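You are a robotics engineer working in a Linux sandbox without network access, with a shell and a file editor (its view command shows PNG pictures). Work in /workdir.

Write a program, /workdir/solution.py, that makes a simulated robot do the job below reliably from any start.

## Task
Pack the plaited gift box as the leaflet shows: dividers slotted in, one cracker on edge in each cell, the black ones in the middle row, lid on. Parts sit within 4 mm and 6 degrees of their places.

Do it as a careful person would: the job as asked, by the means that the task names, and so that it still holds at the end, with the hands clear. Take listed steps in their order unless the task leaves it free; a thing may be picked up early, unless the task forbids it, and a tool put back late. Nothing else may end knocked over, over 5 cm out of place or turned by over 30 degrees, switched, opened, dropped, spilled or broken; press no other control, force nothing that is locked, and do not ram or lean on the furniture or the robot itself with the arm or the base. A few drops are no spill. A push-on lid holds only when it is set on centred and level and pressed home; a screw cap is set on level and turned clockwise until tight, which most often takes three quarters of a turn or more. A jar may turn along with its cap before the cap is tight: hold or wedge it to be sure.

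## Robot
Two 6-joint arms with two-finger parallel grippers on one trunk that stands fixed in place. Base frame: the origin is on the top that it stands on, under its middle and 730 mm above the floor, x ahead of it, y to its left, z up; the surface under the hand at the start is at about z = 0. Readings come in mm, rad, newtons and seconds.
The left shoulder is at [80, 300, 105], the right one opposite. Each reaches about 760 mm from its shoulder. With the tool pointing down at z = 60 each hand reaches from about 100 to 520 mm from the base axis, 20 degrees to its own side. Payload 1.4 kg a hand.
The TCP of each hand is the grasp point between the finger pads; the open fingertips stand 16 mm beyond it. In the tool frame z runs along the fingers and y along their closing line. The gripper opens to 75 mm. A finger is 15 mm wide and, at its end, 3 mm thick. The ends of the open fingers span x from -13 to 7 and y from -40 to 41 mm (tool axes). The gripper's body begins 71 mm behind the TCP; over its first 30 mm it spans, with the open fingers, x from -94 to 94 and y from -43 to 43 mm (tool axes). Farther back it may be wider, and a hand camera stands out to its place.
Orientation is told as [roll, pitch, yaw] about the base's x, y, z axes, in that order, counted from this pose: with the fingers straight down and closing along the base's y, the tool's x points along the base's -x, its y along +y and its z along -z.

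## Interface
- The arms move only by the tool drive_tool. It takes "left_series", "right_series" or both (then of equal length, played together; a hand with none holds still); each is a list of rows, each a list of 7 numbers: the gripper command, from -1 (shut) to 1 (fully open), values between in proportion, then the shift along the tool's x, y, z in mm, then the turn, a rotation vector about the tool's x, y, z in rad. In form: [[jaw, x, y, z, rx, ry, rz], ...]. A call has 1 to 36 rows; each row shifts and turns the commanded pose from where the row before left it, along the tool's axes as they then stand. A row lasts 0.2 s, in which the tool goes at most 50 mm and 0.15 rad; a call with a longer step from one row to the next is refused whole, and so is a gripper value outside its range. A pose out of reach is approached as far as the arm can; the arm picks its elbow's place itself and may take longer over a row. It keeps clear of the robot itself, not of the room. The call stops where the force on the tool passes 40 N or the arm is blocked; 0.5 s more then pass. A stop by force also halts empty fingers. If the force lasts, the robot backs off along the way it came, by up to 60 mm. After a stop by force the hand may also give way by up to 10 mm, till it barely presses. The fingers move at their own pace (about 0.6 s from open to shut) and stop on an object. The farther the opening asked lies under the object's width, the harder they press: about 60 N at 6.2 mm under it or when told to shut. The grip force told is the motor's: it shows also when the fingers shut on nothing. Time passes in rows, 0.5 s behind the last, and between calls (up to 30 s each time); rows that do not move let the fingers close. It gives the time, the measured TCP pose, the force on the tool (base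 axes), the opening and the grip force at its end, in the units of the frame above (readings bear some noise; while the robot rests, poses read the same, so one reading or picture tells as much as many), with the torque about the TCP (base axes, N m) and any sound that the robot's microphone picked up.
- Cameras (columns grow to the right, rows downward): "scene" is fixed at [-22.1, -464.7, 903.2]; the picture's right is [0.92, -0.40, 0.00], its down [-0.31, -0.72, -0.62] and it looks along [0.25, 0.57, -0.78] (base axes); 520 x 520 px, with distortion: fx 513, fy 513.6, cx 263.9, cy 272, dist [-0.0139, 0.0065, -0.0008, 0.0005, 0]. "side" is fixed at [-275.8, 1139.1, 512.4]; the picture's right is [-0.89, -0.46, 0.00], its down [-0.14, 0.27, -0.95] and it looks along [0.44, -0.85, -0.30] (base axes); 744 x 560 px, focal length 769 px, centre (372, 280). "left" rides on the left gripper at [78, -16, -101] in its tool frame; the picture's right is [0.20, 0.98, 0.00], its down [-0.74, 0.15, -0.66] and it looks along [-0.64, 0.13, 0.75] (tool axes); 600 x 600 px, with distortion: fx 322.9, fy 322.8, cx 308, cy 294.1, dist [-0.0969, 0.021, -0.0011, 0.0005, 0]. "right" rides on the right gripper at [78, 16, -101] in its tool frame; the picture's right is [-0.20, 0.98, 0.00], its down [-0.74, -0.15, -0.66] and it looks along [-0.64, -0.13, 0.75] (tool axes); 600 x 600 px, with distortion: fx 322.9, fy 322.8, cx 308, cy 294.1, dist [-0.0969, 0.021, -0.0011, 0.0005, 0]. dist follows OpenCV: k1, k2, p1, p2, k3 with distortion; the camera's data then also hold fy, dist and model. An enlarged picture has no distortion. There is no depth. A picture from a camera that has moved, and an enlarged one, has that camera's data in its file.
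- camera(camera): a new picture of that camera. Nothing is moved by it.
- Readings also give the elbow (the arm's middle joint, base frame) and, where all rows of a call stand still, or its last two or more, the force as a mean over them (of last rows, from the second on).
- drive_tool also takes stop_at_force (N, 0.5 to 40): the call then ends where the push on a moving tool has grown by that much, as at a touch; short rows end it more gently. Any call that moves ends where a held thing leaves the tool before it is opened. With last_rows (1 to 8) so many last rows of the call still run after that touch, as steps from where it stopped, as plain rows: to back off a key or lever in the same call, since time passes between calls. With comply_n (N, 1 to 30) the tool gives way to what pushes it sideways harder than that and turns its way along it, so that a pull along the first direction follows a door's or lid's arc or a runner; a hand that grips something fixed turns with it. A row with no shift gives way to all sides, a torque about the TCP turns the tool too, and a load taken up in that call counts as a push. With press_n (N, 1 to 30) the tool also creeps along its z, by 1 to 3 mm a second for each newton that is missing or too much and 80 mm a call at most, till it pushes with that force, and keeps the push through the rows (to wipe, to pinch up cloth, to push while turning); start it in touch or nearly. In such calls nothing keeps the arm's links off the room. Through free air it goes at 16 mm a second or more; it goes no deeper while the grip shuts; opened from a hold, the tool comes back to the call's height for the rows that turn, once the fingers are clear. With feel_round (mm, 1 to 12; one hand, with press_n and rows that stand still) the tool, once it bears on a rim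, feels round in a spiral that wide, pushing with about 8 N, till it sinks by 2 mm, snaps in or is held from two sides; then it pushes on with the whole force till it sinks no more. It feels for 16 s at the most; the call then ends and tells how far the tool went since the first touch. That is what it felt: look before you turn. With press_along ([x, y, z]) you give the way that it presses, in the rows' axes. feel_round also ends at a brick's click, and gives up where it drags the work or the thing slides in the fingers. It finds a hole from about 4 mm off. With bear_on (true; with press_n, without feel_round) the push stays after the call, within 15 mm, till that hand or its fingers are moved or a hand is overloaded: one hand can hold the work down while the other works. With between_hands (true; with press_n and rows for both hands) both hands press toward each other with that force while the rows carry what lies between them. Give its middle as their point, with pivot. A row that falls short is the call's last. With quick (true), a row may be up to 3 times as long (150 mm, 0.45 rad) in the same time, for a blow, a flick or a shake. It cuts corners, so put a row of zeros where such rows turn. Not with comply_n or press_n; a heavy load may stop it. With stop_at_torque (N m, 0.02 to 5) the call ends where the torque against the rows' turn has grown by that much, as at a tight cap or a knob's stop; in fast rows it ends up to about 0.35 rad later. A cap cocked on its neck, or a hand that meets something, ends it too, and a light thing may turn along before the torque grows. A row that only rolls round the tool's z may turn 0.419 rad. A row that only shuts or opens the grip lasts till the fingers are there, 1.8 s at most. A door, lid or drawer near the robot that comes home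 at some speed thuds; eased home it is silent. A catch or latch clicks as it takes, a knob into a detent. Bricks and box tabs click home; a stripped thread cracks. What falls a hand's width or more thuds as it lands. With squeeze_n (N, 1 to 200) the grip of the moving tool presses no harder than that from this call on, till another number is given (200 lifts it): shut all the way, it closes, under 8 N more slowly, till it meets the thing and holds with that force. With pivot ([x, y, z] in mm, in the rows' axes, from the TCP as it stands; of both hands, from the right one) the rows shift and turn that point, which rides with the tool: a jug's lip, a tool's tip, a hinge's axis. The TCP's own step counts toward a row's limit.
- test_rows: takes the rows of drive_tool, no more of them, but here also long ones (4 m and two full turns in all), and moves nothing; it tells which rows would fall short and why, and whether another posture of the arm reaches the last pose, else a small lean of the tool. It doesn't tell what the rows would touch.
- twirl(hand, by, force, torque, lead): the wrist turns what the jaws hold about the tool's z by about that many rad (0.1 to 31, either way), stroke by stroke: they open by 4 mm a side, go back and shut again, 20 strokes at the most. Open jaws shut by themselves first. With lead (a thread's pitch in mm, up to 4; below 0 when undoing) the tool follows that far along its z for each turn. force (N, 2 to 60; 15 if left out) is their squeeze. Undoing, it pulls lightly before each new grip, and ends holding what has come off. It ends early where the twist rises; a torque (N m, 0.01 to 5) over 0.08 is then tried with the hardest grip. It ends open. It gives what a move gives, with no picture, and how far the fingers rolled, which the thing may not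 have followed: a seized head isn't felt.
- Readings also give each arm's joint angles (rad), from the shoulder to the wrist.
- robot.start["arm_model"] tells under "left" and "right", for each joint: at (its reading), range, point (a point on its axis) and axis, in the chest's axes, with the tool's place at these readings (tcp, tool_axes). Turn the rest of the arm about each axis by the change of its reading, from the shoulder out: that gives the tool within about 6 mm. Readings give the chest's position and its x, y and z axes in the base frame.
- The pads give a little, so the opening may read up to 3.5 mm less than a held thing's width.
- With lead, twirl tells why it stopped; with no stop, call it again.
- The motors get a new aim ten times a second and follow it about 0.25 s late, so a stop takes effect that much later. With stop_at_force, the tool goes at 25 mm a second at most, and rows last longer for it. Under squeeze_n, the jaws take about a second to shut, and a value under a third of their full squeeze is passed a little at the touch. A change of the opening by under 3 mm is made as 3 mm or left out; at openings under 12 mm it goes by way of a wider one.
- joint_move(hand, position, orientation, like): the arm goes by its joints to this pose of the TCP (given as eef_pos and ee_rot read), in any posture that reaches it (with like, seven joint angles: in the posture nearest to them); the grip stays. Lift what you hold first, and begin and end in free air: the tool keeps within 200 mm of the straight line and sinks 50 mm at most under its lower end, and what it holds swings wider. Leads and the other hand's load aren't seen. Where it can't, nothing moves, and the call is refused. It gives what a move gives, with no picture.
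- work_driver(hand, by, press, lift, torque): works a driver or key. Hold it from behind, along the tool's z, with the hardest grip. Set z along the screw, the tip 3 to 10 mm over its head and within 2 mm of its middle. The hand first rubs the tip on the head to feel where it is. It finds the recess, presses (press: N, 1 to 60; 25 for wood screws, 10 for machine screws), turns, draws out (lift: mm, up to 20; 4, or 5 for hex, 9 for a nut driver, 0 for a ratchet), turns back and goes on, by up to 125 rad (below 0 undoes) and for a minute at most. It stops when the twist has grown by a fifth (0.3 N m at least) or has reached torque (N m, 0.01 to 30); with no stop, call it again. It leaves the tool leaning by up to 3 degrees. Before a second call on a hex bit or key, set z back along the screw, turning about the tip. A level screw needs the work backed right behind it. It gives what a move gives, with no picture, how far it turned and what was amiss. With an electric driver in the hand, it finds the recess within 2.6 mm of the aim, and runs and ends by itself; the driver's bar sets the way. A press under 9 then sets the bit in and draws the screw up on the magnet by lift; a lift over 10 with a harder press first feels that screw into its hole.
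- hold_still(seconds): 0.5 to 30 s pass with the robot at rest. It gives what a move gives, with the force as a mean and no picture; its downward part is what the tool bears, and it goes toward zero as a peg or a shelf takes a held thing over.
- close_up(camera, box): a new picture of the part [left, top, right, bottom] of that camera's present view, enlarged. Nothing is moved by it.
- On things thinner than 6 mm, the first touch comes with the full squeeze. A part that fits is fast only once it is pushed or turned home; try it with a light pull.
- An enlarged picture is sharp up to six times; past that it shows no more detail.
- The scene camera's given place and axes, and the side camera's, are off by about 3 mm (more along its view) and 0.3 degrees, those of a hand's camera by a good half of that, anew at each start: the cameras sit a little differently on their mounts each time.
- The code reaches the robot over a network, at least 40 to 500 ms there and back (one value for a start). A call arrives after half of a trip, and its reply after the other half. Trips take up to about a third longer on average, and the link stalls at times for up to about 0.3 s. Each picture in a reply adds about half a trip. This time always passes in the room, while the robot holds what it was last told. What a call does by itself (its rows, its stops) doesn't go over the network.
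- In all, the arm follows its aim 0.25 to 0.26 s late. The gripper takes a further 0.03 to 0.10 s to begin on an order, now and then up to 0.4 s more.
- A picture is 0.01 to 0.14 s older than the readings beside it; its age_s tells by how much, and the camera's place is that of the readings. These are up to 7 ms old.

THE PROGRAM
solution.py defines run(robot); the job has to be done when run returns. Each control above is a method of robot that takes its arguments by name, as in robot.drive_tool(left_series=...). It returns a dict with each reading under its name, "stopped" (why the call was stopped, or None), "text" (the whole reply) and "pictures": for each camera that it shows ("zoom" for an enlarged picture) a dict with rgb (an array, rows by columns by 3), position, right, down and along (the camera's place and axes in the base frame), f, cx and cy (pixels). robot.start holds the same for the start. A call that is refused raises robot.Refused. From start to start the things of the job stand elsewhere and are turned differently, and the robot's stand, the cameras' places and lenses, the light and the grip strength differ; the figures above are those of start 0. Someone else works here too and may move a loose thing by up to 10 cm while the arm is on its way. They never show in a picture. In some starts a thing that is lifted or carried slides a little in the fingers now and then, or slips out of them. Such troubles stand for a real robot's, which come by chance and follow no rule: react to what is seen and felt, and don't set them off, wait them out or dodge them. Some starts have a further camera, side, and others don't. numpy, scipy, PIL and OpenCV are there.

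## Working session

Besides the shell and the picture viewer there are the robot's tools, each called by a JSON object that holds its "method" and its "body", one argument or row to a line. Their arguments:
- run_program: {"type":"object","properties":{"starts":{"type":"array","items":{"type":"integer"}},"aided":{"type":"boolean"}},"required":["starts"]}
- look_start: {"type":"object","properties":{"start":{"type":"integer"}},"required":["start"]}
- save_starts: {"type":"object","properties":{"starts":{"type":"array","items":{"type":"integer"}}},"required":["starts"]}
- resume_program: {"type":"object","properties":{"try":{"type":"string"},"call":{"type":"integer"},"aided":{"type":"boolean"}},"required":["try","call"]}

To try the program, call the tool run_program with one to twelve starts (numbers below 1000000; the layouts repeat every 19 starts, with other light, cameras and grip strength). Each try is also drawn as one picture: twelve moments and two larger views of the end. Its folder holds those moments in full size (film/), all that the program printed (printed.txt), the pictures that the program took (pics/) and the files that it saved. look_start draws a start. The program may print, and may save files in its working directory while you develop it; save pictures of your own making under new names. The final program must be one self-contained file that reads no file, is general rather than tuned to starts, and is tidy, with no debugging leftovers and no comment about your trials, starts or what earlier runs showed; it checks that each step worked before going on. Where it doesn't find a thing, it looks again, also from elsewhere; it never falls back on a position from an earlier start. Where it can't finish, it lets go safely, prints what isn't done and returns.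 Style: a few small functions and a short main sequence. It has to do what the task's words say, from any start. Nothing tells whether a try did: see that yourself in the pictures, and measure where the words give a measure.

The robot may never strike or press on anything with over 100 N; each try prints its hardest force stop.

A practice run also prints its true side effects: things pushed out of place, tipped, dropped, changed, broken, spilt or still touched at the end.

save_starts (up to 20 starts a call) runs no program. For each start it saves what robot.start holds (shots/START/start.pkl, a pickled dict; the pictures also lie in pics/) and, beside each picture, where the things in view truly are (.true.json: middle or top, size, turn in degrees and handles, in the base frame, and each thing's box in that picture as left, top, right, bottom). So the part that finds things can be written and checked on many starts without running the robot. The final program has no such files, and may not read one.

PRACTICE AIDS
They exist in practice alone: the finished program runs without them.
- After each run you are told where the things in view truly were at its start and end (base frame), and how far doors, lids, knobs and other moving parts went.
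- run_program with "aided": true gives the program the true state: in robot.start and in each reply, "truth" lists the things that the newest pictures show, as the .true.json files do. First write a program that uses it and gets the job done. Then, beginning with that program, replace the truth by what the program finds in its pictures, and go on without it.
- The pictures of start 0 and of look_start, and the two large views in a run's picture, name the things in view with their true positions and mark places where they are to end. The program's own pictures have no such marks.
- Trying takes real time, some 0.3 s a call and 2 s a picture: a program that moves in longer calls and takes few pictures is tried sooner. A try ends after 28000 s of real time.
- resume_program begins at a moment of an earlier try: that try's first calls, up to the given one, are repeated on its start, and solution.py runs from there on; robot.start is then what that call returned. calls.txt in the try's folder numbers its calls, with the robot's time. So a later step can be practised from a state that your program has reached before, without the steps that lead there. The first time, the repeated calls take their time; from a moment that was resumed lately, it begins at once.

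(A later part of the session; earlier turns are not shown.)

```bash
cd /workdir; ls dev; cat dev/build.sh; wc -l dev/p?.py; cat dev/dbg.py; cat dev/x_drop.py
```

```text
an1.py
an2.py
b1.py
b2.py
b3.py
b4.py
bench.py
brief.sh
build.sh
c4.pkl
c5.pkl
dbg.py
drops.py
ex1.py
ex2.py
ex3.py
ex4.py
ex5.py
ex6.py
exp1.py
f1.py
f2.py
f3.py
f4.py
f5.py
f6.py
f7.py
feas.py
fing.pkl
fit0.py
fit1.py
gt.pkl
kin.py
layouts.py
models0.py
mont.py
mv0.py
o0
o1
old1
p1_geom.py
p2_models.py
p3_vision.py
p4_arm.py
p5_plan.py
p6_job.py
patch1.py
ref006.pkl
rep.py
res.py
sv.py
t1.py
t10.py
t11.py
t12.py
t13.py
t14.py
t15.py
t16.py
t17.py
t18.py
t19.py
t2.py
t20.py
t3.py
t4.py
t5.py
t6.py
t7.py
t8.py
t9.py
t_fing.py
t_hold.py
t_loc.py
t_one.py
t_put.py
vt.py
x_collect.py
x_collect2.py
x_drop.py
x_loc.py
x_pinch.py
#!/bin/bash
cd /workdir/dev
if [ "$1" = clean ]; then cat p1_geom.py p2_models.py p3_vision.py p4_arm.py p5_plan.py p6_job.py | grep -v '^ *note(\|^ *scene_shot(' > ../solution.py
else cat p1_geom.py p2_models.py p3_vision.py p4_arm.py p5_plan.py dbg.py p6_job.py "$@" > ../solution.py; fi
python3 -m py_compile ../solution.py && wc -l ../solution.py


# ---- development hooks
import pickle as _pk, time as _tm
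np.set_printoptions(precision=1,suppress=True,linewidth=200)
_N=[0]; _ROBOT=[None]
def note(*a,reply=None):
    if reply is not None: a[0].reply=reply; return
    with open('log.txt','a') as f: print(*a,file=f)
def perr(a,b):
    D=inv(b)@a; return np.r_[D[:3,3],np.degrees(turn_of(D))]
_scan=scan
def scan(view,group,*a,**k):
    fit.quiet=True; r=_scan(view,group,*a,**k); fit.quiet=False
    note('  scan',view.n,group[0].name,[(round(s,2),*g[0].pose[:2,3].round().tolist(),round(np.degrees(yaw_of(g[0].pose)))) for s,g in sorted([(float(s),g) for s,g in r],key=lambda p:-p[0])[:3]]); cv2.imwrite('v%03d.jpg'%view.n,view.draw,[1,85]); return r
_vinit=View.__init__
def _v2(self,p):
    _vinit(self,p); self.rgb=p['rgb']; _N[0]+=1; self.n=_N[0]; self.draw=p['rgb'][:,:,::-1].copy(); self.k=0
View.__init__=_v2
def _names():
    d={id(v):k for k,v in globals().items() if isinstance(v,Shape)}; d.update({id(v):'C'+k for k,v in CRACKER.items()}); return d
_fit=fit
def fit(view,group,others,pivot,spread,*a,**k):
    M,sc=_fit(view,group,others,pivot,spread,*a,**k)
    if getattr(fit,'quiet',False): return M,sc
    if group[0].name=='fingers' and len(group)==1: note('   fing %03d sc %.2f'%(view.n,sc),M[:3,3]); return M,sc
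    D=inv(pivot)@M@pivot; moved=[Thing(t.name,t.shape,M@t.pose) for t in group]
    pts=visible_edges(view,moved,others)[1]
    note('   fit %03d %-14s sc %.2f n %d d'%(view.n,group[0].name[:14],sc,len(pts)),D[:3,3],np.degrees(turn_of(D)))
    if view.k==0:
        e=cv2.morphologyEx(view.clear,cv2.MORPH_GRADIENT,np.ones((2,2),np.uint8))>0; view.draw[e]=(0,0,255)
    for u in pts: cv2.circle(view.draw,(int(u[0]*16),int(u[1]*16)),12,[(255,255,0),(0,255,0),(255,0,255)][view.k%3],-1,cv2.LINE_AA,4)
    view.k+=1; cv2.imwrite('v%03d.jpg'%view.n,view.draw,[1,85]); nm=_names()
    pk=lambda L:[(t.name,nm[id(t.shape)],t.pose) for t in L]
    _pk.dump(dict(n=view.n,pose=view.pose,lens=view.lens,clear=np.packbits(view.clear),group=pk(group),others=pk(others),pivot=pivot,spread=spread,a=a,k=k,M=M,sc=sc,png=cv2.imencode('.png',view.rgb)[1] if view.k==1 else None),open('fits.pkl','ab'))
    return M,sc
_drive=Arm.drive
def _d2(self,rows,**o):
    try: return _drive(self,rows,**o)
    finally: r=self.reply; s=self.side; note('  %s t%.0f n%d'%(s[0],r['clock'],len(rows)),'sum',np.sum(rows,0)[:3],'at',self.pose()[:3,3],'F',r[s+'_wrist_force'],'op',r[s+'_opening'],r[s+'_grasp_force'],(r['stopped'] or '')[:110],[v for k,v in r.items() if 'sound' in k or 'hear' in k] or '')
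Arm.drive=_d2
def truth(robot):
    return robot.camera(camera='scene').get('truth')
def scene_shot(robot,name,P,half=130,cam='scene'):
    p=robot.start['pictures'][cam] if cam in robot.start['pictures'] else None
    x=(np.array(P)-p['position'])@np.c_[p['right'],p['down'],p['along']]; u=x[:2]/x[2]*p['f']+[p['cx'],p['cy']]; r=half/x[2]*p['f']
    q=robot.close_up(camera=cam,box=[int(np.clip(v,0,520)) for v in (u[0]-r,u[1]-r,u[0]+r,u[1]+r)]); cv2.imwrite(name+'.png',q['pictures']['zoom']['rgb'][:,:,::-1]); return q
_SEEN=[]; _BOX=[None]
_LAST=[[]]
def _tlog(r):
    _LAST[0]=r.get('truth') or []
    T=[t for t in (r.get('truth') or []) if any(w in t['name'] for w in ('divider','cracker','plaited','cooling','slotted'))]
    for t in T:
        if t['name']=='plaited gift box' and _BOX[0] is None: _BOX[0]=np.array(t['centre'])*(1,1,0)
    out=[]
    for t in T:
        key=(t['name'],tuple(t['centre']),t['yaw'],t['tilt'])
        if key in _SEEN: continue
        old=[k for k in _SEEN if k[0]==key[0] and norm(np.subtract(k[1],key[1]))<30]
        for k in old: _SEEN.remove(k)
        _SEEN.append(key); c=np.array(t['centre'])-(_BOX[0] if _BOX[0] is not None else 0)
        out.append('%s(%d,%d,%d)y%d t%d'%(t['name'].split()[0 if 'plaited' not in t['name'] else -1],*c,t['yaw'],t['tilt']))
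    out=[o for o in out if int(o.split(',')[2].split(')')[0])<46 or o.startswith('lid')]
    if out: note('      T',' '.join(out))
class Spy:
    def __init__(s,robot): s.r=robot; s.start=robot.start; s.Refused=robot.Refused; _tlog(robot.start)
    def __getattr__(s,k):
        f=getattr(s.r,k)
        def g(**a):
            r=f(**a)
            if r.get('pictures'): _tlog(r)
            if k=='drive_tool' and ('press_n' in a): note('   TEXT',[l for l in r['text'].split('\n') if not l.startswith(('left_','right_','chest','clock'))])
            return r
        return g

def compare(part,box):
    """truth minus estimate, in the part's axes, relative to the box"""
    word={'lid':'plaited lid','long':'long c','short':'short b'}.get(part.name,part.name+' fried')
    B=[k for k in _SEEN if k[0]=='plaited gift box']
    if not B: return ''
    c=mapped(part.pose,(part.shape.corners.max(0)+part.shape.corners.min(0))/2); off=(np.array(B[-1][1])-box.pose[:3,3])*(1,1,0)
    T=[t for t in _LAST[0] if t['name'].startswith(word)]
    if not T: return ''
    t=min(T,key=lambda t:norm(t['centre']-off-c)); d=(t['centre']-off-c)@part.pose[:3,:3]
    return 'true-est %s y%d t%d'%(d,(t['yaw']+45)%90-45,t['tilt']) if norm(d)<40 else ''

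def tell(*a):
    t=' '.join(str(x) if not isinstance(x,Slipped) else 'slip@%d,%d,%d'%tuple(x.args[0]) for x in a); print(t,end='; '); return 'TROUBLE '+t
def found(part,finds,clues,F):
    for v,c in clues:
        im=v.rgb[:,:,::-1].copy(); c=cv2.resize(c[...,0],im.shape[1::-1]); im[c>0]=im[c>0]//2+np.uint8((120,60,0))
        cv2.polylines(im,[cv2.convexHull(v.pixels(part.corners()).clip(-9e3,9e3).astype(np.int32))],True,(0,255,0),1); cv2.imwrite('h%03d.jpg'%v.n,im,[1,85])
    _pk.dump(dict(name=part.name,views=[pack_view(v) for v,_ in clues],others=pack_things(F.rest([part])),part=pack_things([part])[0],truth=true_of(part.name),seen=list(_SEEN),box=F.box.pose,finds=[(p,s,h.name,b) for p,s,h,b in finds]),open('finds.pkl','ab'))
    return 'FOUND %s h%s in %s at %s z-row %s %s | '%(part.name,[v.n for v,_ in clues],part.holder.name,part.middle()-F.box.pose[:3,3],(part.pose[2,:3]*100).round(),compare(part,F.box))+' '.join('%s%.2f'%(h.name[:2],s) for _,s,h,_ in finds)

# forced drops (practice only)
_DROP=[None]
_drive3=Arm.drive
def _d3(self,rows,**o):
    if self.hold is not None and _DROP[0] is not None and np.any(rows):
        k=_DROP[0]
        if k<min(len(rows),34):
            _DROP[0]=None
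            R=[[self.jaw if i<k else min(1,(self.opening+8)/37.5-1),*map(float,r)] for i,r in enumerate(rows[:k+2])]
            self.read(self.robot.drive_tool(**{self.side+'_series':R})); self.hold=None; note('FORCED DROP',self.pose()[:3,3]); raise Slipped(self.pose()[:3,3])
        _DROP[0]=max(0,k-len(rows))
    return _drive3(self,rows,**o)
Arm.drive=_d3
def pack_view(v): return dict(pose=v.pose,lens=v.lens,clear=np.packbits(v.clear),png=cv2.imencode('.png',v.rgb)[1],n=v.n)
def pack_things(L): nm=_names(); return [(t.name,nm[id(t.shape)],t.pose) for t in L]
def true_of(name):
    word={'lid':'plaited lid','long':'long c','short':'short b'}.get(name,name+' fried')
    return [t for t in _LAST[0] if t['name'].startswith(word)]
# every listed step: the part is dropped once
_place=Packer.place
def _p2(self,arm,part,goal):
    if not getattr(part,'dropped',False) and len(self.packed) in WHICH:
        part.dropped=True; rng=np.random.default_rng(int(abs(self.robot.start['left_eef_pos'][0])*10+len(self.packed)))
        mode=MODES[rng.integers(len(MODES))]
        if mode=='table':
            arm.travel(vacancy(arm,part,self.box,self.rest([part]))); arm.line(arm.pose()@frame(turn=(rng.choice([-1,1])*ROLL,0,0))); P=arm.pose()[:3,3]
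            arm.let_go(arm.opening+10); raise Slipped(P)
        if mode=='way': _DROP[0]=int(rng.integers(2,14))
    return _place(self,arm,part,goal)
Packer.place=_p2
_pack=Packer.pack
def _k2(self,name,place):
    try: _pack(self,name,place); print(name,'ok.')
    except Hopeless as e:
        print(name,'FAILED',e); scene_shot(self.robot,'fail%d'%len(self.packed),self.box.pose[:3,3],300); self.finish(); self.packed.append(min((t for t in self.things if t.name==name and t not in self.packed),key=lambda t:not getattr(t,'dropped',False)))
Packer.pack=_k2wc: 'dev/p?.py': No such file or directory
```

```bash
cd /workdir; cat dev/p1.py dev/p2.py dev/p3.py
```

```text
cat: dev/p1.py: No such file or directory
cat: dev/p2.py: No such file or directory
cat: dev/p3.py: No such file or directory
```

```bash
cd /workdir/dev; wc -l p?_*.py; cat p1_geom.py p2_models.py p3_vision.py
```

```text
   97 p1_geom.py
  194 p2_models.py
  251 p3_vision.py
  227 p4_arm.py
  167 p5_plan.py
  401 p6_job.py
 1337 total
"""Packs the plaited gift box: long dividers, short divider, black, yellow and pink crackers, lid.

Every thing has a small model of coloured convex parts. The scene camera finds the things; the hand
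camera fits the same models before each grip and while a part is lowered, because the arm's own
readings are too rough for the slots. Lengths are in mm, angles in rad, poses are 4 x 4 matrices.
"""
import collections
import contextlib
import functools
import itertools

import cv2
import numpy as np
from scipy.ndimage import gaussian_filter1d
from scipy.spatial import ConvexHull
from scipy.spatial.transform import Rotation

inv = np.linalg.inv
norm = np.linalg.norm


class Hopeless(Exception):
    """The job cannot be finished."""


class Trouble(Exception):
    """A step did not work out, but may do so at another attempt."""


class Lost(Trouble):
    """The thing given as its argument is not where it was last seen."""

    def __str__(self):
        return f'the {self.args[0].name} is not where it was'


class Slipped(Trouble):
    """The part has left the fingers, at the spot given as its argument."""

    def __str__(self):
        return 'it slips out of the fingers'


# ---------------------------------------------------------------- poses

def frame(shift=(0, 0, 0), turn=(0, 0, 0)):
    pose = np.eye(4)
    pose[:3, :3] = cv2.Rodrigues(np.array(turn, float))[0]
    pose[:3, 3] = shift
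    return pose


def upright(shift, yaw):
    return frame(shift, (0, 0, yaw))


def above(pose, height):
    return frame((0, 0, height)) @ pose


def turn_of(pose):
    return Rotation.from_matrix(pose[:3, :3]).as_rotvec()


def yaw_of(pose):
    return np.arctan2(pose[1, 0], pose[0, 0])


def levelled(pose, height=0.0):
    return upright((*pose[:2, 3], height), yaw_of(pose))


def mapped(pose, points):
    return np.asarray(points, float) @ pose[:3, :3].T + pose[:3, 3]


def gap(pose, other, points):
    """How far these points of a thing at pose lie from those at the other pose, at most."""
    return norm(mapped(pose, points) - mapped(other, points), axis=1).max()


def frames(shifts, turns):
    poses = np.tile(np.eye(4), (len(shifts), 1, 1))
    poses[:, :3, 3], poses[:, :3, :3] = shifts, turns.as_matrix()
    return poses


def scatter(spot, reach, count):
    """Poses turned anyhow, within reach of a spot."""
    random = np.random.default_rng(0)
    return frames(spot + random.uniform(-1, 1, (count, 3)) * reach, Rotation.random(count, random))


BOTH_WAYS = (np.eye(4), upright((0, 0, 0), np.pi))
DOWN, NOWHERE = frame(turn=(0, np.pi, 0)), frame((0, 0, 5000))


# ---------------------------------------------------------------- models of the things

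# Colours are log(red / green), log(green / blue) and a quarter of log(green).
COLOUR = {name: np.array(value) for name, value in dict(
    table=(0.25, 0.22, 1.12), straw=(0.14, 0.42, 1.28), red=(0.85, 0.20, 1.02), cream=(0.05, 0.11, 1.30),
    brown=(0.42, 0.45, 1.18), oak=(0.30, 0.36, 1.13), black=(0.35, 0.03, 0.95), yellow=(0.15, 0.55, 1.30),
    pink=(0.50, 0.12, 1.25), grey=(0.02, 0.0, 1.03), dark=(0.25, 0.22, 0.9), shade=(0.30, 0.30, 0.85)).items()}
MIX = np.float32([[1, 0, 0], [-1, 1, 0.25], [0, -1, 0]])

# How a part looks, in evened colours and grain: the mean and the spread.
LOOKS = {'black': ((0.40, 0.14, -0.45, -0.10), (0.055, 0.075, 0.10, 0.06)),
         'yellow': ((0.31, 0.73, -0.04, -0.105), (0.075, 0.10, 0.115, 0.045)),
         'pink': ((0.75, 0.26, -0.12, -0.11), (0.14, 0.065, 0.115, 0.04)),
         'long': ((0.18, 0.31, 0.03, -0.225), (0.065, 0.10, 0.17, 0.075)),
         'short': ((0.50, 0.43, -0.28, -0.2), (0.045, 0.065, 0.10, 0.05)),
         'lid': ((0.38, 0.53, -0.04, -0.16), (0.17, 0.09, 0.16, 0.045))}


def faces(hull):
    return np.unique(hull.equations.round(5) + 0.0, axis=0).astype(np.float32)


def skin(hull, count):
    """Points spread evenly over a hull, and their normals."""
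    facets = hull.points[hull.simplices]
    areas = norm(np.cross(facets[:, 1] - facets[:, 0], facets[:, 2] - facets[:, 0]), axis=1)
    shares = (np.arange(int(count))[:, None] * (0.8192, 0.6710, 0.5497) + 0.5) % 1
    index = np.searchsorted(np.cumsum(areas) / areas.sum(), shares[:, 0])
    a, b = np.sqrt(shares[:, 1:2]), shares[:, 2:]
    return (1 - a) * facets[index, 0] + a * (1 - b) * facets[index, 1] + a * b * facets[index, 2], hull.equations[index, :3]


class Shape:
    """Convex parts with their colours, points along their edges and round their red tiles, and a cloud all over them."""

    def __init__(self, parts, tiles=()):
        self.corners = np.vstack([corners for corners, _ in parts])
        self.middle = (self.corners.min(0) + self.corners.max(0)) / 2
        self.parts, edges, skins = [], [], []
        for corners, colour in parts:
            hull = ConvexHull(corners)
            planes = hull.equations
            self.parts.append((faces(hull), COLOUR[colour]))
            skins.append(skin(hull, hull.area / 50)[0])
            edges += [(*corners[np.intersect1d(hull.simplices[i], hull.simplices[j])], np.zeros(3))
                      for i, row in enumerate(hull.neighbors) for j in row
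                      if j > i and planes[i, :3] @ planes[j, :3] < 0.99]
        edges += [(tile[i - 1], tile[i], (tile[i - 2] - tile[i - 1]) / 2) for tile in tiles for i in range(4)]
        marks = []
        for a, b, inward in edges:
            count = max(3, int(norm(b - a) / 3))
            marks += [(a + (b - a) * (i + 0.5) / count, (b - a) / norm(b - a), inward) for i in range(count)]
        self.points, self.tangents, self.inward = np.array(marks).transpose(1, 0, 2)
        self.cloud = np.vstack([self.points[::2], *skins])


class Thing:
    """A thing at its present pose. Its holder is what it stands in, or the thing itself."""

    def __init__(self, name, shape, pose):
        self.name, self.shape, self.pose, self.holder = name, shape, pose, self

    def corners(self):
        return mapped(self.pose, self.shape.corners)

    def middle(self):
        return mapped(self.pose, self.shape.middle)


def cuboid(x, y, z):
    return np.array(list(itertools.product(x, y, z)), float)


def slab(a, b, z):
    return cuboid((-a, a), (-b, b), z)


def walls(a, b, thick, z):
    return [wall for s in (-1, 1) for wall in (cuboid((-a, a), (s * b, s * (b - thick)), z),
                                               cuboid((s * a, s * (a - thick)), (-b, b), z))]


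def plate(outline, half=1.5):
    return np.array([(x, y, z) for x, z in outline for y in (-half, half)], float)


def painted(colour, solids):
    return [(solid, colour) for solid in solids]


def red_tiles(corner, across, up, columns, rows, phase=1):
    """The whole red tiles of a twill panel: the third strip from each side; on walls only the level ones."""
    spans = [(i, j, 2, 1) for j in (2, rows - 3) for i in range(columns - 1) if (i - j) % 4 == phase]
    if rows > 8:
        spans = [span for span in spans if 2 < span[0] < columns - 4]
        spans += [(i, j, 1, 2) for i in (2, columns - 3) for j in range(3, rows - 4) if (i - j + 1) % 4 == phase]
    steps = np.array([np.divide(across, columns), np.divide(up, rows)])
    return [corner + np.array([(i, j), (i + w, j), (i + w, j + h), (i, j + h)]) @ steps for i, j, w, h in spans]


def wall_tiles(a, b, thick, z, columns, inside=False):
    """Red tiles on the outer or the inner faces of four walls."""
    x, y, up = (thick - a, thick - b, z[1] - z[0]) if inside else (a, b, z[1] - z[0])
    return [tile for s in (-1, 1) for tile in
            red_tiles((-a * s, -y * s, z[0]), (2 * a * s, 0, 0), (0, 0, up), columns[0], 8)
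            + red_tiles((-x * s, (b - thick) * s, z[0]), (0, 2 * (thick - b) * s, 0), (0, 0, up), columns[1], 8)]


TABLE_MIDDLE, TABLE_REACH, EASELS = np.array([305, 0, 30]), np.array([245, 750, 30]), 550
FLOOR, LEDGE, RIM, RADIUS = 9.5, 41.0, 58.0, 33.5
JIG = Shape(painted('oak', [slab(104.5, 76, (0, 6))] + [stop * (s, s, 1) for s in (-1, 1) for stop in (
    cuboid((-59, 59), (56, 75.5), (6, 18)), cuboid((84, 103), (-39.5, 39.5), (6, 18)))]))
BOX = Shape(painted('straw', walls(83, 55, 4, (6, RIM)) + walls(88, 60, 5, (LEDGE - 6, LEDGE)) + [slab(82, 54, (6, FLOOR))]),
            red_tiles((-83, -55, FLOOR), (166, 0, 0), (0, 110, 0), 28, 18, phase=3)
            + wall_tiles(83.25, 55.25, 4.25, (FLOOR, 57.3), (28, 17)) + wall_tiles(83, 55, 4, (FLOOR, 57.3), (28, 17), inside=True))
LID = Shape(painted('straw', [slab(87, 59, (0, 47)), slab(38.5, 8, (59, 71))]
                    + [cuboid((22 * s, 34 * s), (-6, 6), (47, 59)) for s in (-1, 1)]),
            red_tiles((-87, -59, 47.25), (174, 0, 0), (0, 118, 0), 29, 20) + wall_tiles(87.25, 59.25, 3.25, (-0.5, 43.5), (29, 19)))
LONG = Shape(painted('cream', [plate([(2, 0), (75, 0), (78, 3), (78, 41), (75, 44), (5, 44), (2, 40)]) * (s, 1, 1)
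                               for s in (-1, 1)] + [slab(2, 1.5, (0, 22))]))
SHORT = Shape(painted('brown', [plate([(-50, 22), (50, 22), (50, 41), (47, 44), (-47, 44), (-50, 41)]),
                                slab(15.5, 1.5, (0, 22))]
                      + [plate([(19.5, 0), (47, 0), (50, 3), (50, 22), (19.5, 22)]) * (s, 1, 1) for s in (-1, 1)]))
BLOCK = Shape(painted('oak', [cuboid((-50, 50), y, (0, 16.2)) * (1, s, 1) for y in ((2, 36), (40, 55)) for s in (-1, 1)])
              + painted('shade', [slab(49, 2, (0, 14)) + (0, y, 0) for y in (-38, 0, 38)]))
STAND = Shape(painted('straw', walls(39.8, 72, 3.9, (0, 34.3)) + [slab(39, 70, (0, 5))]
                      + [slab(39, 1.5, (0, 34.3)) + (0, y, 0) for y in (-42, -14, 14, 42)]))
CIRCLE = np.array([(np.cos(a), np.sin(a)) for a in np.arange(0.5, 12) * np.pi / 6])
CRACKER = {colour: Shape([(np.vstack([plate(33 * CIRCLE, 6), plate(29 * CIRCLE, 10.5)]), colour)]) for colour in ('black', 'yellow', 'pink')}
DIVIDERS = ('long', 'short')

# What is sought on the table: how many of it, and the ways in which it may be filled.
SOUGHT = {
    'block': (1, [[('block', BLOCK, 0, 0), ('short', SHORT, -38, 5), ('long', LONG, 0, 5), ('long', LONG, 38, 5)]]),
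    'stand': (2, [[('stand', STAND, 0, 0)] + [(colour, CRACKER[colour], y, 5 + RADIUS) for colour, y in zip(CRACKER, places)]
                  for places in ((-56, 0, 56), (0, 56, -56), (-56, 56, 0))]),
    'box': (1, [[('box', BOX, 0, 0), ('jig', JIG, 0, 0)]]),
    'lid': (1, [[('lid', LID, 0, 0)]])}

# The leaflet's steps: a part's name and its place in the box, whose y points away from the robot.
STEPS = ([('long', frame((0, y, FLOOR))) for y in (17.5, -17.5)] + [('short', upright((0, 0, FLOOR), np.pi / 2))]
         + [(colour, frame((x, y, FLOOR + RADIUS))) for colour, y in (('black', 0), ('yellow', 35), ('pink', -35))
            for x in (-40.25, 40.25)] + [('lid', frame((0, 0, LEDGE)))])

# The places in which a holder keeps a part upright.
SEATS = ([('stand', name, frame((0, y, 5 + RADIUS))) for name in CRACKER for y in range(-56, 57, 28)]
         + [('block', name, frame((0, y, 5))) for name in DIVIDERS for y in (-38, 0, 38)]
         + [('box', other, place) for name, place in STEPS for other in (CRACKER if name in CRACKER else [name])])

# The ways in which a part comes to rest on the table.
RESTS = {'lid': [np.eye(4)], **dict.fromkeys(DIVIDERS, [frame((0, 0, 1.5), (np.pi / 2, 0, 0)), np.eye(4)]),
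         **dict.fromkeys(CRACKER, [frame((0, 0, 11.5), (np.pi / 2, 0, 0)), frame((0, 0, RADIUS))])}

# A grip, in the part's axes: the hand's pose, its way back, the part's width there, the opening on the way in,
# whether the part can be packed so, and its merit.
Grip = collections.namedtuple('Grip', 'pose back width opening packs merit')


def grips(spots, width, tilts=(-0.3, 0, 0.3), packs=False):
    """Grips with the fingertips at these poses, whose y is the closing line and whose z is the way back."""
    return [Grip(way @ spot @ frame(turn=(0, -tilt, 0)) @ DOWN @ frame((1.5, 0, -16)), (way @ spot)[:3, 2], width,
                 min(width + slack, 75), packs, slack / 30 - abs(tilt - 0.2 * packs))
            for way in BOTH_WAYS for spot in spots for tilt in tilts for slack in (20, 11.5)]


def either_end(x, y, z, turn):
    return [frame((end * x, y, z), turn) @ way for end in (-1, 1) for way in BOTH_WAYS]


def divider_grips(x, z, tilt, half):
    """By the faces from above; else by the edges, or by the faces from below or from an end."""
    return (grips([frame((x, 0, z))], 3, np.arange(-0.1, tilt + 0.01, 0.05), packs=True)
            + grips(either_end(half * 0.72, 5.5, 22, (np.pi / 2, 0, 0)), 44)
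            + grips(either_end(half * 0.7, 0, 17, (0, np.pi, 0)), 3)
            + grips([frame((half - 18, 0, 22), (0, np.pi / 2, 0)) @ way for way in BOTH_WAYS], 3))


# How a part is handled: its grips, the opening at which it is let go, the height over its place at which it begins
# to enter, and the turns that leave it the same.
Handling = collections.namedtuple('Handling', 'grips release entry spins', defaults=[[np.eye(4)]])
HANDLING = {'long': Handling(divider_grips(-8, 27, 0.5, 78), 13, 49), 'short': Handling(divider_grips(0, 33, 0.35, 50), 13, 48),
            'lid': Handling(grips([frame((0, 0, 55))], 16, np.arange(-0.1, 0.61, 0.05), packs=True)
                            + grips([frame((0, 57.5, 20), (0, np.pi, 0)) @ way for way in BOTH_WAYS], 3), 30, RIM - LEDGE),
            **dict.fromkeys(CRACKER, Handling(grips([frame((0, 0, 16))], 23, np.arange(-0.35, 0.61, 0.05), packs=True)
                                              + grips([frame((0, 9, 0), (np.pi / 2, 0, 0))], 68), 27, 44,
                                              [frame(turn=(0, turn, 0)) for turn in np.arange(12) * np.pi / 6]))}

# The lid goes on with one corner first: its height, how far it stands out at that corner, and its share of the slant.
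LID_WAY = [(height, 1.5, 1) for height in (52, 45, 39, 34, 29, 25, 22)] + [
    (20.5, 0.3, 1), (19, -0.5, 1), (15, -0.5, 1), (11, -0.3, 0.6), (8, 0, 0.2), (5, 0, 0)]
# Where a part is tried again, along and across its place, when it does not go in.
OFFSETS = [(0, 0), (0, 0), (2, 0), (-2, 0), (1, 1.5), (-1, -1.5), (-1, 1.5), (1, -1.5), (3.5, 0), (-3.5, 0)]


# ---------------------------------------------------------------- seeing

def camera_pose(picture):
    pose = frame(picture['position'])
    pose[:3, :3] = Rotation.from_matrix(np.c_[picture['right'], picture['down'], picture['along']]).as_matrix()
    return pose


class View:
    """A picture in the colours of COLOUR, its camera, and a mask of what the robot hides."""

    def __init__(self, picture):
        self.pose = camera_pose(picture)
        self.lens = np.array([[picture['f'], 0, picture['cx'] - 0.5],
                              [0, picture.get('fy', picture['f']), picture['cy'] - 0.5], [0, 0, 1]])
        logs = np.log(cv2.GaussianBlur(picture['rgb'].astype(np.float32), (0, 0), 0.7) + 6)
        self.colours = logs @ MIX
        self.clear = np.ones(logs.shape[:2], np.uint8)

    def pixels(self, points):
        seen = (points - self.pose[:3, 3]) @ (self.pose[:3, :3] @ self.lens.T)
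        return seen[..., :2] / np.maximum(seen[..., 2:], 1.0)

    def rays(self, pixels):
        return np.c_[pixels, np.ones(len(pixels))] @ inv(self.lens).T @ self.pose[:3, :3].T

    def hide(self, solids):
        for corners in solids:
            cv2.fillConvexPoly(self.clear, cv2.convexHull(self.pixels(corners).clip(-9e3, 9e3).astype(np.int32)), 0)

    def shows(self, pixels):
        return pick(self.clear, pixels, cv2.INTER_NEAREST, cv2.BORDER_CONSTANT) > 0


def pick(image, pixels, blend=cv2.INTER_LINEAR, border=cv2.BORDER_REPLICATE):
    grid = pixels.astype(np.float32).reshape(len(pixels), -1, 2)
    return cv2.remap(image, grid, None, blend, borderMode=border).reshape(pixels.shape[:-1] + image.shape[2:])


def cast(view, things, pixels):
    """Depth and colour that the models give at these pixels."""
    rays = view.rays(pixels)
    depth = np.full(len(rays), np.inf, np.float32)
    colour = np.tile(COLOUR['table'], (len(rays), 1))
    for thing in things:
        axes = thing.pose[:3, :3]
        eye, local = (view.pose[:3, 3] - thing.pose[:3, 3]) @ axes, (rays @ axes).T.astype(np.float32)
        for planes, paint in thing.shape.parts:
            slope = planes[:, :3] @ local + np.float32(1e-9)
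            cross = -(planes[:, :3] @ eye + planes[:, 3]).astype(np.float32)[:, None] / slope
            entries = np.where(slope < 0, cross, 0)
            entry = entries.max(0)
            hit = np.flatnonzero((entry > 0) & (entry < np.where(slope > 0, cross, np.inf).min(0)) & (entry < depth))
            depth[hit], colour[hit] = entry[hit], paint
            colour[hit, 2] += 0.1 * (planes[entries[:, hit].argmax(0), :3] @ axes[2] - 1)
    return depth, colour


def visible_edges(view, group, others):
    """Edge points of the group that should show: place, pixel, tangent, normal and the colour step across."""
    points = np.vstack([mapped(thing.pose, thing.shape.points) for thing in group])
    tangents = np.vstack([thing.shape.tangents @ thing.pose[:3, :3].T for thing in group])
    inward = np.vstack([thing.shape.inward @ thing.pose[:3, :3].T for thing in group])
    pixels, things = view.pixels(points), [*group, *others]
    keep = view.shows(pixels)
    keep[keep] = cast(view, things, pixels[keep])[0] > (points[keep] - view.pose[:3, 3]) @ view.pose[:3, 2] - 1
    points, pixels, inward = points[keep], pixels[keep], inward[keep]
    along = view.pixels(points + tangents[keep]) - pixels
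    normal = along[:, ::-1] * (1, -1) / (norm(along, axis=1, keepdims=True) + 1e-9)
    step = cast(view, things, pixels + 1.2 * normal)[1] - cast(view, things, pixels - 1.2 * normal)[1]
    side = ((view.pixels(points + inward) - pixels) * normal).sum(1, keepdims=True)
    step = np.where(inward.any(1, keepdims=True), np.sign(side) * (abs(side) > 1) * (COLOUR['red'] - COLOUR['straw']), step)
    keep = norm(step, axis=1) > 0.05
    return points[keep], pixels[keep], along[keep], normal[keep], step[keep]


def edge_profiles(view, pixels, along, normal, step, reach):
    """Across each edge point: offsets, the size of the expected colour step there, and how like it that is."""
    offsets = np.arange(-reach - 1, reach + 1.1, 0.5)
    line = pixels[:, None] + normal[:, None] * offsets[:, None]
    colours = sum(pick(view.colours, line + shift * along[:, None]) for shift in (-0.7, 0, 0.7)) / 3
    change, size = colours[:, 4:] - colours[:, :-4], norm(step, axis=1, keepdims=True)
    strength = np.einsum('nkc,nc->nk', change, step / size).clip(0)
    likeness = np.tanh(2 * strength / np.maximum(size, 0.15)) * strength ** 2 / ((change ** 2).sum(2) + 1e-5)
    return offsets[2:-2], strength, likeness * view.shows(line[:, 2:-2])


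def search_edges(offsets, likeness, gain, done, blurs):
    """The best of many small pose changes, each drawn toward the edges near it."""
    rows, squares = np.arange(len(gain)), np.einsum('ni,nj->nij', gain, gain).reshape(-1, 36)
    trials = np.random.default_rng(0).normal(size=(2000, 6)) * 0.8
    for blur, count in zip(blurs, (50, 20, 8)):
        mass = gaussian_filter1d(likeness, 2 * blur, axis=1, mode='constant') + 1e-6
        middle = gaussian_filter1d(likeness * offsets, 2 * blur, axis=1, mode='constant') / mass
        for _ in range(12):
            index = np.rint((trials @ gain.T - offsets[0]) * 2).astype(int).clip(0, len(offsets) - 1)
            index = index[np.argsort(-mass[rows, index].sum(1))[:count]]
            weight, hold = mass[rows, index] / mass[rows, index].mean(1, keepdims=True), 4 * blur ** 2
            trials = np.linalg.solve((weight @ squares).reshape(-1, 6, 6) + hold * np.eye(6),
                                     ((weight * middle[rows, index]) @ gain - hold * done)[..., None])[..., 0]
    return trials[0]


def settle_edges(offsets, strength, likeness, gain, done):
    """The pose change that lays the edge points on the nearest peaks, by robust least squares."""
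    before, here, after = strength[:, :-2], strength[:, 1:-1], strength[:, 2:]
    peak = (here >= after) & (here > before)
    places = offsets[1:-1] + 0.25 * peak * (after - before) / np.maximum(2 * here - after - before, 1e-6)
    change, rows = np.zeros(6), np.arange(len(gain))
    for width in np.repeat(np.geomspace(offsets[-1] / 2, 0.7, 4), 3):
        weights = (likeness[:, 1:-1] * peak / (1 + ((places - (gain @ change)[:, None]) / width) ** 2)) ** 2
        best = weights.argmax(1)
        weighted = gain * weights[rows, best, None]
        change = np.linalg.solve(weighted.T @ gain + np.eye(6), places[rows, best] @ weighted - done)
    return change


def moved(group, motion):
    return [Thing(thing.name, thing.shape, motion @ thing.pose) for thing in group]


def fit(view, group, others, pivot, spread, tries=1, blur=1.5):
    """Lays the group's edges on the picture. Returns the motion that does so and a score from 0 to 1.

    spread is how far the group may be off, as shifts and turns along the axes of pivot.
    """
    def motion(amount):
        return pivot @ frame(*(amount * spread).reshape(2, 3)) @ inv(pivot)

    def refine(done):
        for stage in range(4):
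            now = motion(done)
            points, pixels, along, normal, step = visible_edges(view, moved(group, now), others)
            if len(points) < 12:
                return 0.0, done
            gain = np.array([((view.pixels(mapped(motion(done + nudge) @ inv(now), points)) - pixels) * normal).sum(1)
                             for nudge in 0.01 * np.eye(6)]).T / 0.01
            reach = round(np.clip(2.5 * np.percentile(norm(gain, axis=1), 80), 6, 90) if stage == 0 else blur * (5 - stage))
            offsets, strength, likeness = edge_profiles(view, pixels, along, normal, step, reach)
            weight = np.minimum(norm(step, axis=1, keepdims=True) / 0.25, 1)
            likeness = likeness * weight
            change = (search_edges(offsets, likeness, gain, done, blur * np.array([3.3, 2, 1])) if stage == 0
                      else settle_edges(offsets, strength, likeness, gain, done))
            done = done + change
        return (likeness * (abs(offsets - (gain @ change)[:, None]) <= blur / 2)).max(1).sum() / weight.sum(), done

    starts = np.random.default_rng(1).normal(size=(tries, 6)) * 0.7 * np.sign(np.arange(tries))[:, None]
    score, done = max(map(refine, starts), key=lambda result: result[0] - 0.001 * result[1] @ result[1])
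    return motion(done), score


def resemblance(view, soft, group, others=(), shifts=np.zeros((1, 3))):
    """For each shift of the group, how like its colours the softened picture is there, from -1 to 1."""
    outline = view.pixels(np.vstack([thing.corners() for thing in group]))
    middle, half = (outline.max(0) + outline.min(0)) / 2, np.ptp(outline, axis=0) * 0.55
    pixels = middle + half * ((np.arange(220)[:, None] * (0.7549, 0.5698) + 0.5) % 1 * 2 - 1)
    rays, eye = view.rays(pixels), view.pose[:3, 3]
    depth, colour = cast(view, [*group, *others], pixels)
    points = eye + rays * np.minimum(depth, eye[2] / np.maximum(-rays[:, 2], 0.1))[:, None]
    spots = view.pixels(points + shifts[:, None])
    shown = view.shows(spots)[..., None].astype(np.float32)
    seen, model = (shown * (values - (shown * values).sum(1, keepdims=True) / (shown.sum(1, keepdims=True) + 1e-3))
                   for values in (pick(soft, spots), colour.astype(np.float32)))
    return 2 * (seen * model).sum((1, 2)) / ((seen ** 2 + model ** 2 + 0.05 * (1 - shown)).sum((1, 2)) + 1e-3)


def scan(view, group, centres, others=()):
    """Seeks an upright group within 100 mm of the centres. Returns its likeliest places as (score, group)."""
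    distance = norm(np.mean(centres, axis=0) - view.pose[:3, 3])
    soft = cv2.GaussianBlur(view.colours, (0, 0), 3.5 * view.lens[0, 0] / distance)
    shifts, guesses, tried, found = cuboid(np.arange(-96, 97, 12), np.arange(-96, 97, 12), [0]), [], [], []
    for centre, yaw in itertools.product(centres, np.arange(24) * np.pi / 12):
        pose = upright(centre, yaw)
        scores = resemblance(view, soft, moved(group, pose @ inv(group[0].pose)), shifts=shifts)
        guesses.append((scores.max(), frame(shifts[scores.argmax()]) @ pose))
    for _, pose in sorted(guesses, key=lambda guess: -guess[0]):
        if len(tried) < 16 and all(norm((pose - other)[:2] * (60, 60, 0, 1)) > 35 for other in tried):
            tried.append(pose)
            guess = moved(group, pose @ inv(group[0].pose))
            motion, score = fit(view, guess, others, pose, np.array([8, 8, 1, 0.004, 0.004, 0.14]), tries=2)
            guess = moved(guess, levelled(motion @ pose) @ inv(pose))
            found.append((score + resemblance(view, soft, guess, others)[0] / 4, guess))
    return found


def evened(colours):
    """Colours with the cameras' bleaching of bright places undone."""
    return np.log(-np.log(1 - np.exp(colours @ inv(MIX)).clip(1, 258) / 266)) @ MIX


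def likelihood(seen, mean, spread):
    return -5 * np.log1p((((seen - mean) / spread) ** 2).sum(-1) / 6) - np.log(spread).sum(-1)


def evidence(view, part, others):
    """At half size: how much each pixel speaks for a part and against the other things, and the depth of those."""
    light = view.colours[..., 2]
    grain = cv2.medianBlur(cv2.GaussianBlur(abs(light - cv2.GaussianBlur(light, (0, 0), 3)), (0, 0), 2), 5)
    seen = np.dstack([evened(cv2.GaussianBlur(view.colours, (0, 0), 1.5)), np.log(9 * grain + 0.05) / 10])[::2, ::2]
    pixels = 2.0 * np.indices(seen.shape[:2])[::-1].reshape(2, -1).T
    depth, known, rays = (values.reshape(seen.shape[:2] + (-1,)) for values in (*cast(view, others, pixels), view.rays(pixels)))
    ground = view.pose[:3, 3] + rays * np.minimum(depth, view.pose[2, 3] / np.maximum(-rays[..., 2:], 0.01))
    valid = (view.clear[::2, ::2] > 0) & (abs(ground - TABLE_MIDDLE) < TABLE_REACH)[..., :2].all(2)
    surfaces, rest = (known @ (100, 10, 20)).round(), np.full(valid.shape, 2.3)
    if valid.any():
        seen[..., :3] -= np.median((seen[..., :3] - evened(known))[valid], axis=0)
    guessed = cast(view, [part], pixels)[0].reshape(valid.shape) < depth[..., 0]
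    look, spread = np.array(LOOKS[part.name])
    if (guessed & valid).sum() > 50:
        look = look + (np.median(seen[guessed & valid], axis=0) - look).clip(-spread, spread)
    own = likelihood(seen, look, spread)
    bare = valid & (cv2.dilate(np.uint8(guessed), np.ones((3, 3))) == 0)
    for surface in np.unique(surfaces[bare]):
        samples, near = seen[bare & (surfaces == surface)], cv2.dilate(np.uint8(surfaces == surface), np.ones((5, 5))) > 0
        mean = np.median(samples, axis=0)
        spread = np.hypot(1.48 * np.median(abs(samples - mean), axis=0), 0.03)
        rest[near] = np.maximum(rest[near], likelihood(seen[near], mean, spread))
    return view, np.float32(np.dstack([valid * np.tanh((own - rest) / 2), np.minimum(depth, 9e3)]))


def coverage(view, clue, spots, normals, seeds):
    """For each set of points on a hull, how much of the evidence they cover: about -1 to 1 if they are as far off as their seed."""
    rays = spots - view.pose[:3, 3]
    like, behind = pick(clue, view.pixels(spots) / 2, border=cv2.BORDER_CONSTANT).transpose(2, 0, 1)
    area = (-(normals * rays).sum(2)).clip(0) / norm(rays, axis=2) ** 3 * ((seeds - view.pose)[:, None, :3, 3] ** 2).sum(2)
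    return 4 * (like * area * (rays @ view.pose[:3, 2] < behind + 4)).mean(1)


def hunt(clues, shape, seeds, spread, obstacles=()):
    """The pose near one of the seeds at which a shape's outline fits the evidence best, and a score.

    The rows of spread are the shifts and turns by which it may be off. It has to rest on the table or the obstacles.
    """
    hull, random = ConvexHull(shape.corners - shape.middle), np.random.default_rng(0)
    (points, normals), planes = skin(hull, 2000), faces(hull)
    seeds, amounts = np.array(seeds) @ frame(shape.middle), np.zeros((len(seeds), 6))
    for keep, step, count in np.geomspace((min(60 + len(seeds) / 50, 600), 1, 30), (15, 0.05, 2000), 16):
        poses = seeds @ frames((amounts @ spread)[:, :3], Rotation.from_rotvec((amounts @ spread)[:, 3:]))
        lowest = (poses[:, 2, :3] @ hull.points.T).min(1)
        poses[:, 2, 3] = np.maximum(poses[:, 2, 3], -lowest - 1)
        axes, places = poses[:, :3, :3], poses[:, None, :3, 3]
        spots, facing = (vectors[:int(count)] @ axes.transpose(0, 2, 1) for vectors in (points, normals))
        scores = np.mean([coverage(*clue, spots + places, facing, seeds) for clue in clues], axis=0) - 0.0005 * (amounts ** 2).sum(1)
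        if len(obstacles) and len(poses) < 2000:
            room = (np.float32((obstacles - places) @ axes) @ planes[:, :3].T + planes[:, 3]).max(2)
            scores -= 0.003 * (-room - 0.5).clip(0, 4).sum(1) + 0.01 * (np.minimum(room.min(1), poses[:, 2, 3] + lowest) - 2).clip(0)
        best = np.repeat(np.resize(np.argsort(-scores)[:int(keep)], int(keep)), 8)
        seeds, amounts = seeds[best], amounts[best] + random.normal(size=(len(best), 6)) * step * (np.arange(len(best)) % 8 / 5)[:, None]
    return poses[best[0]] @ frame(-shape.middle), scores[best[0]]
```

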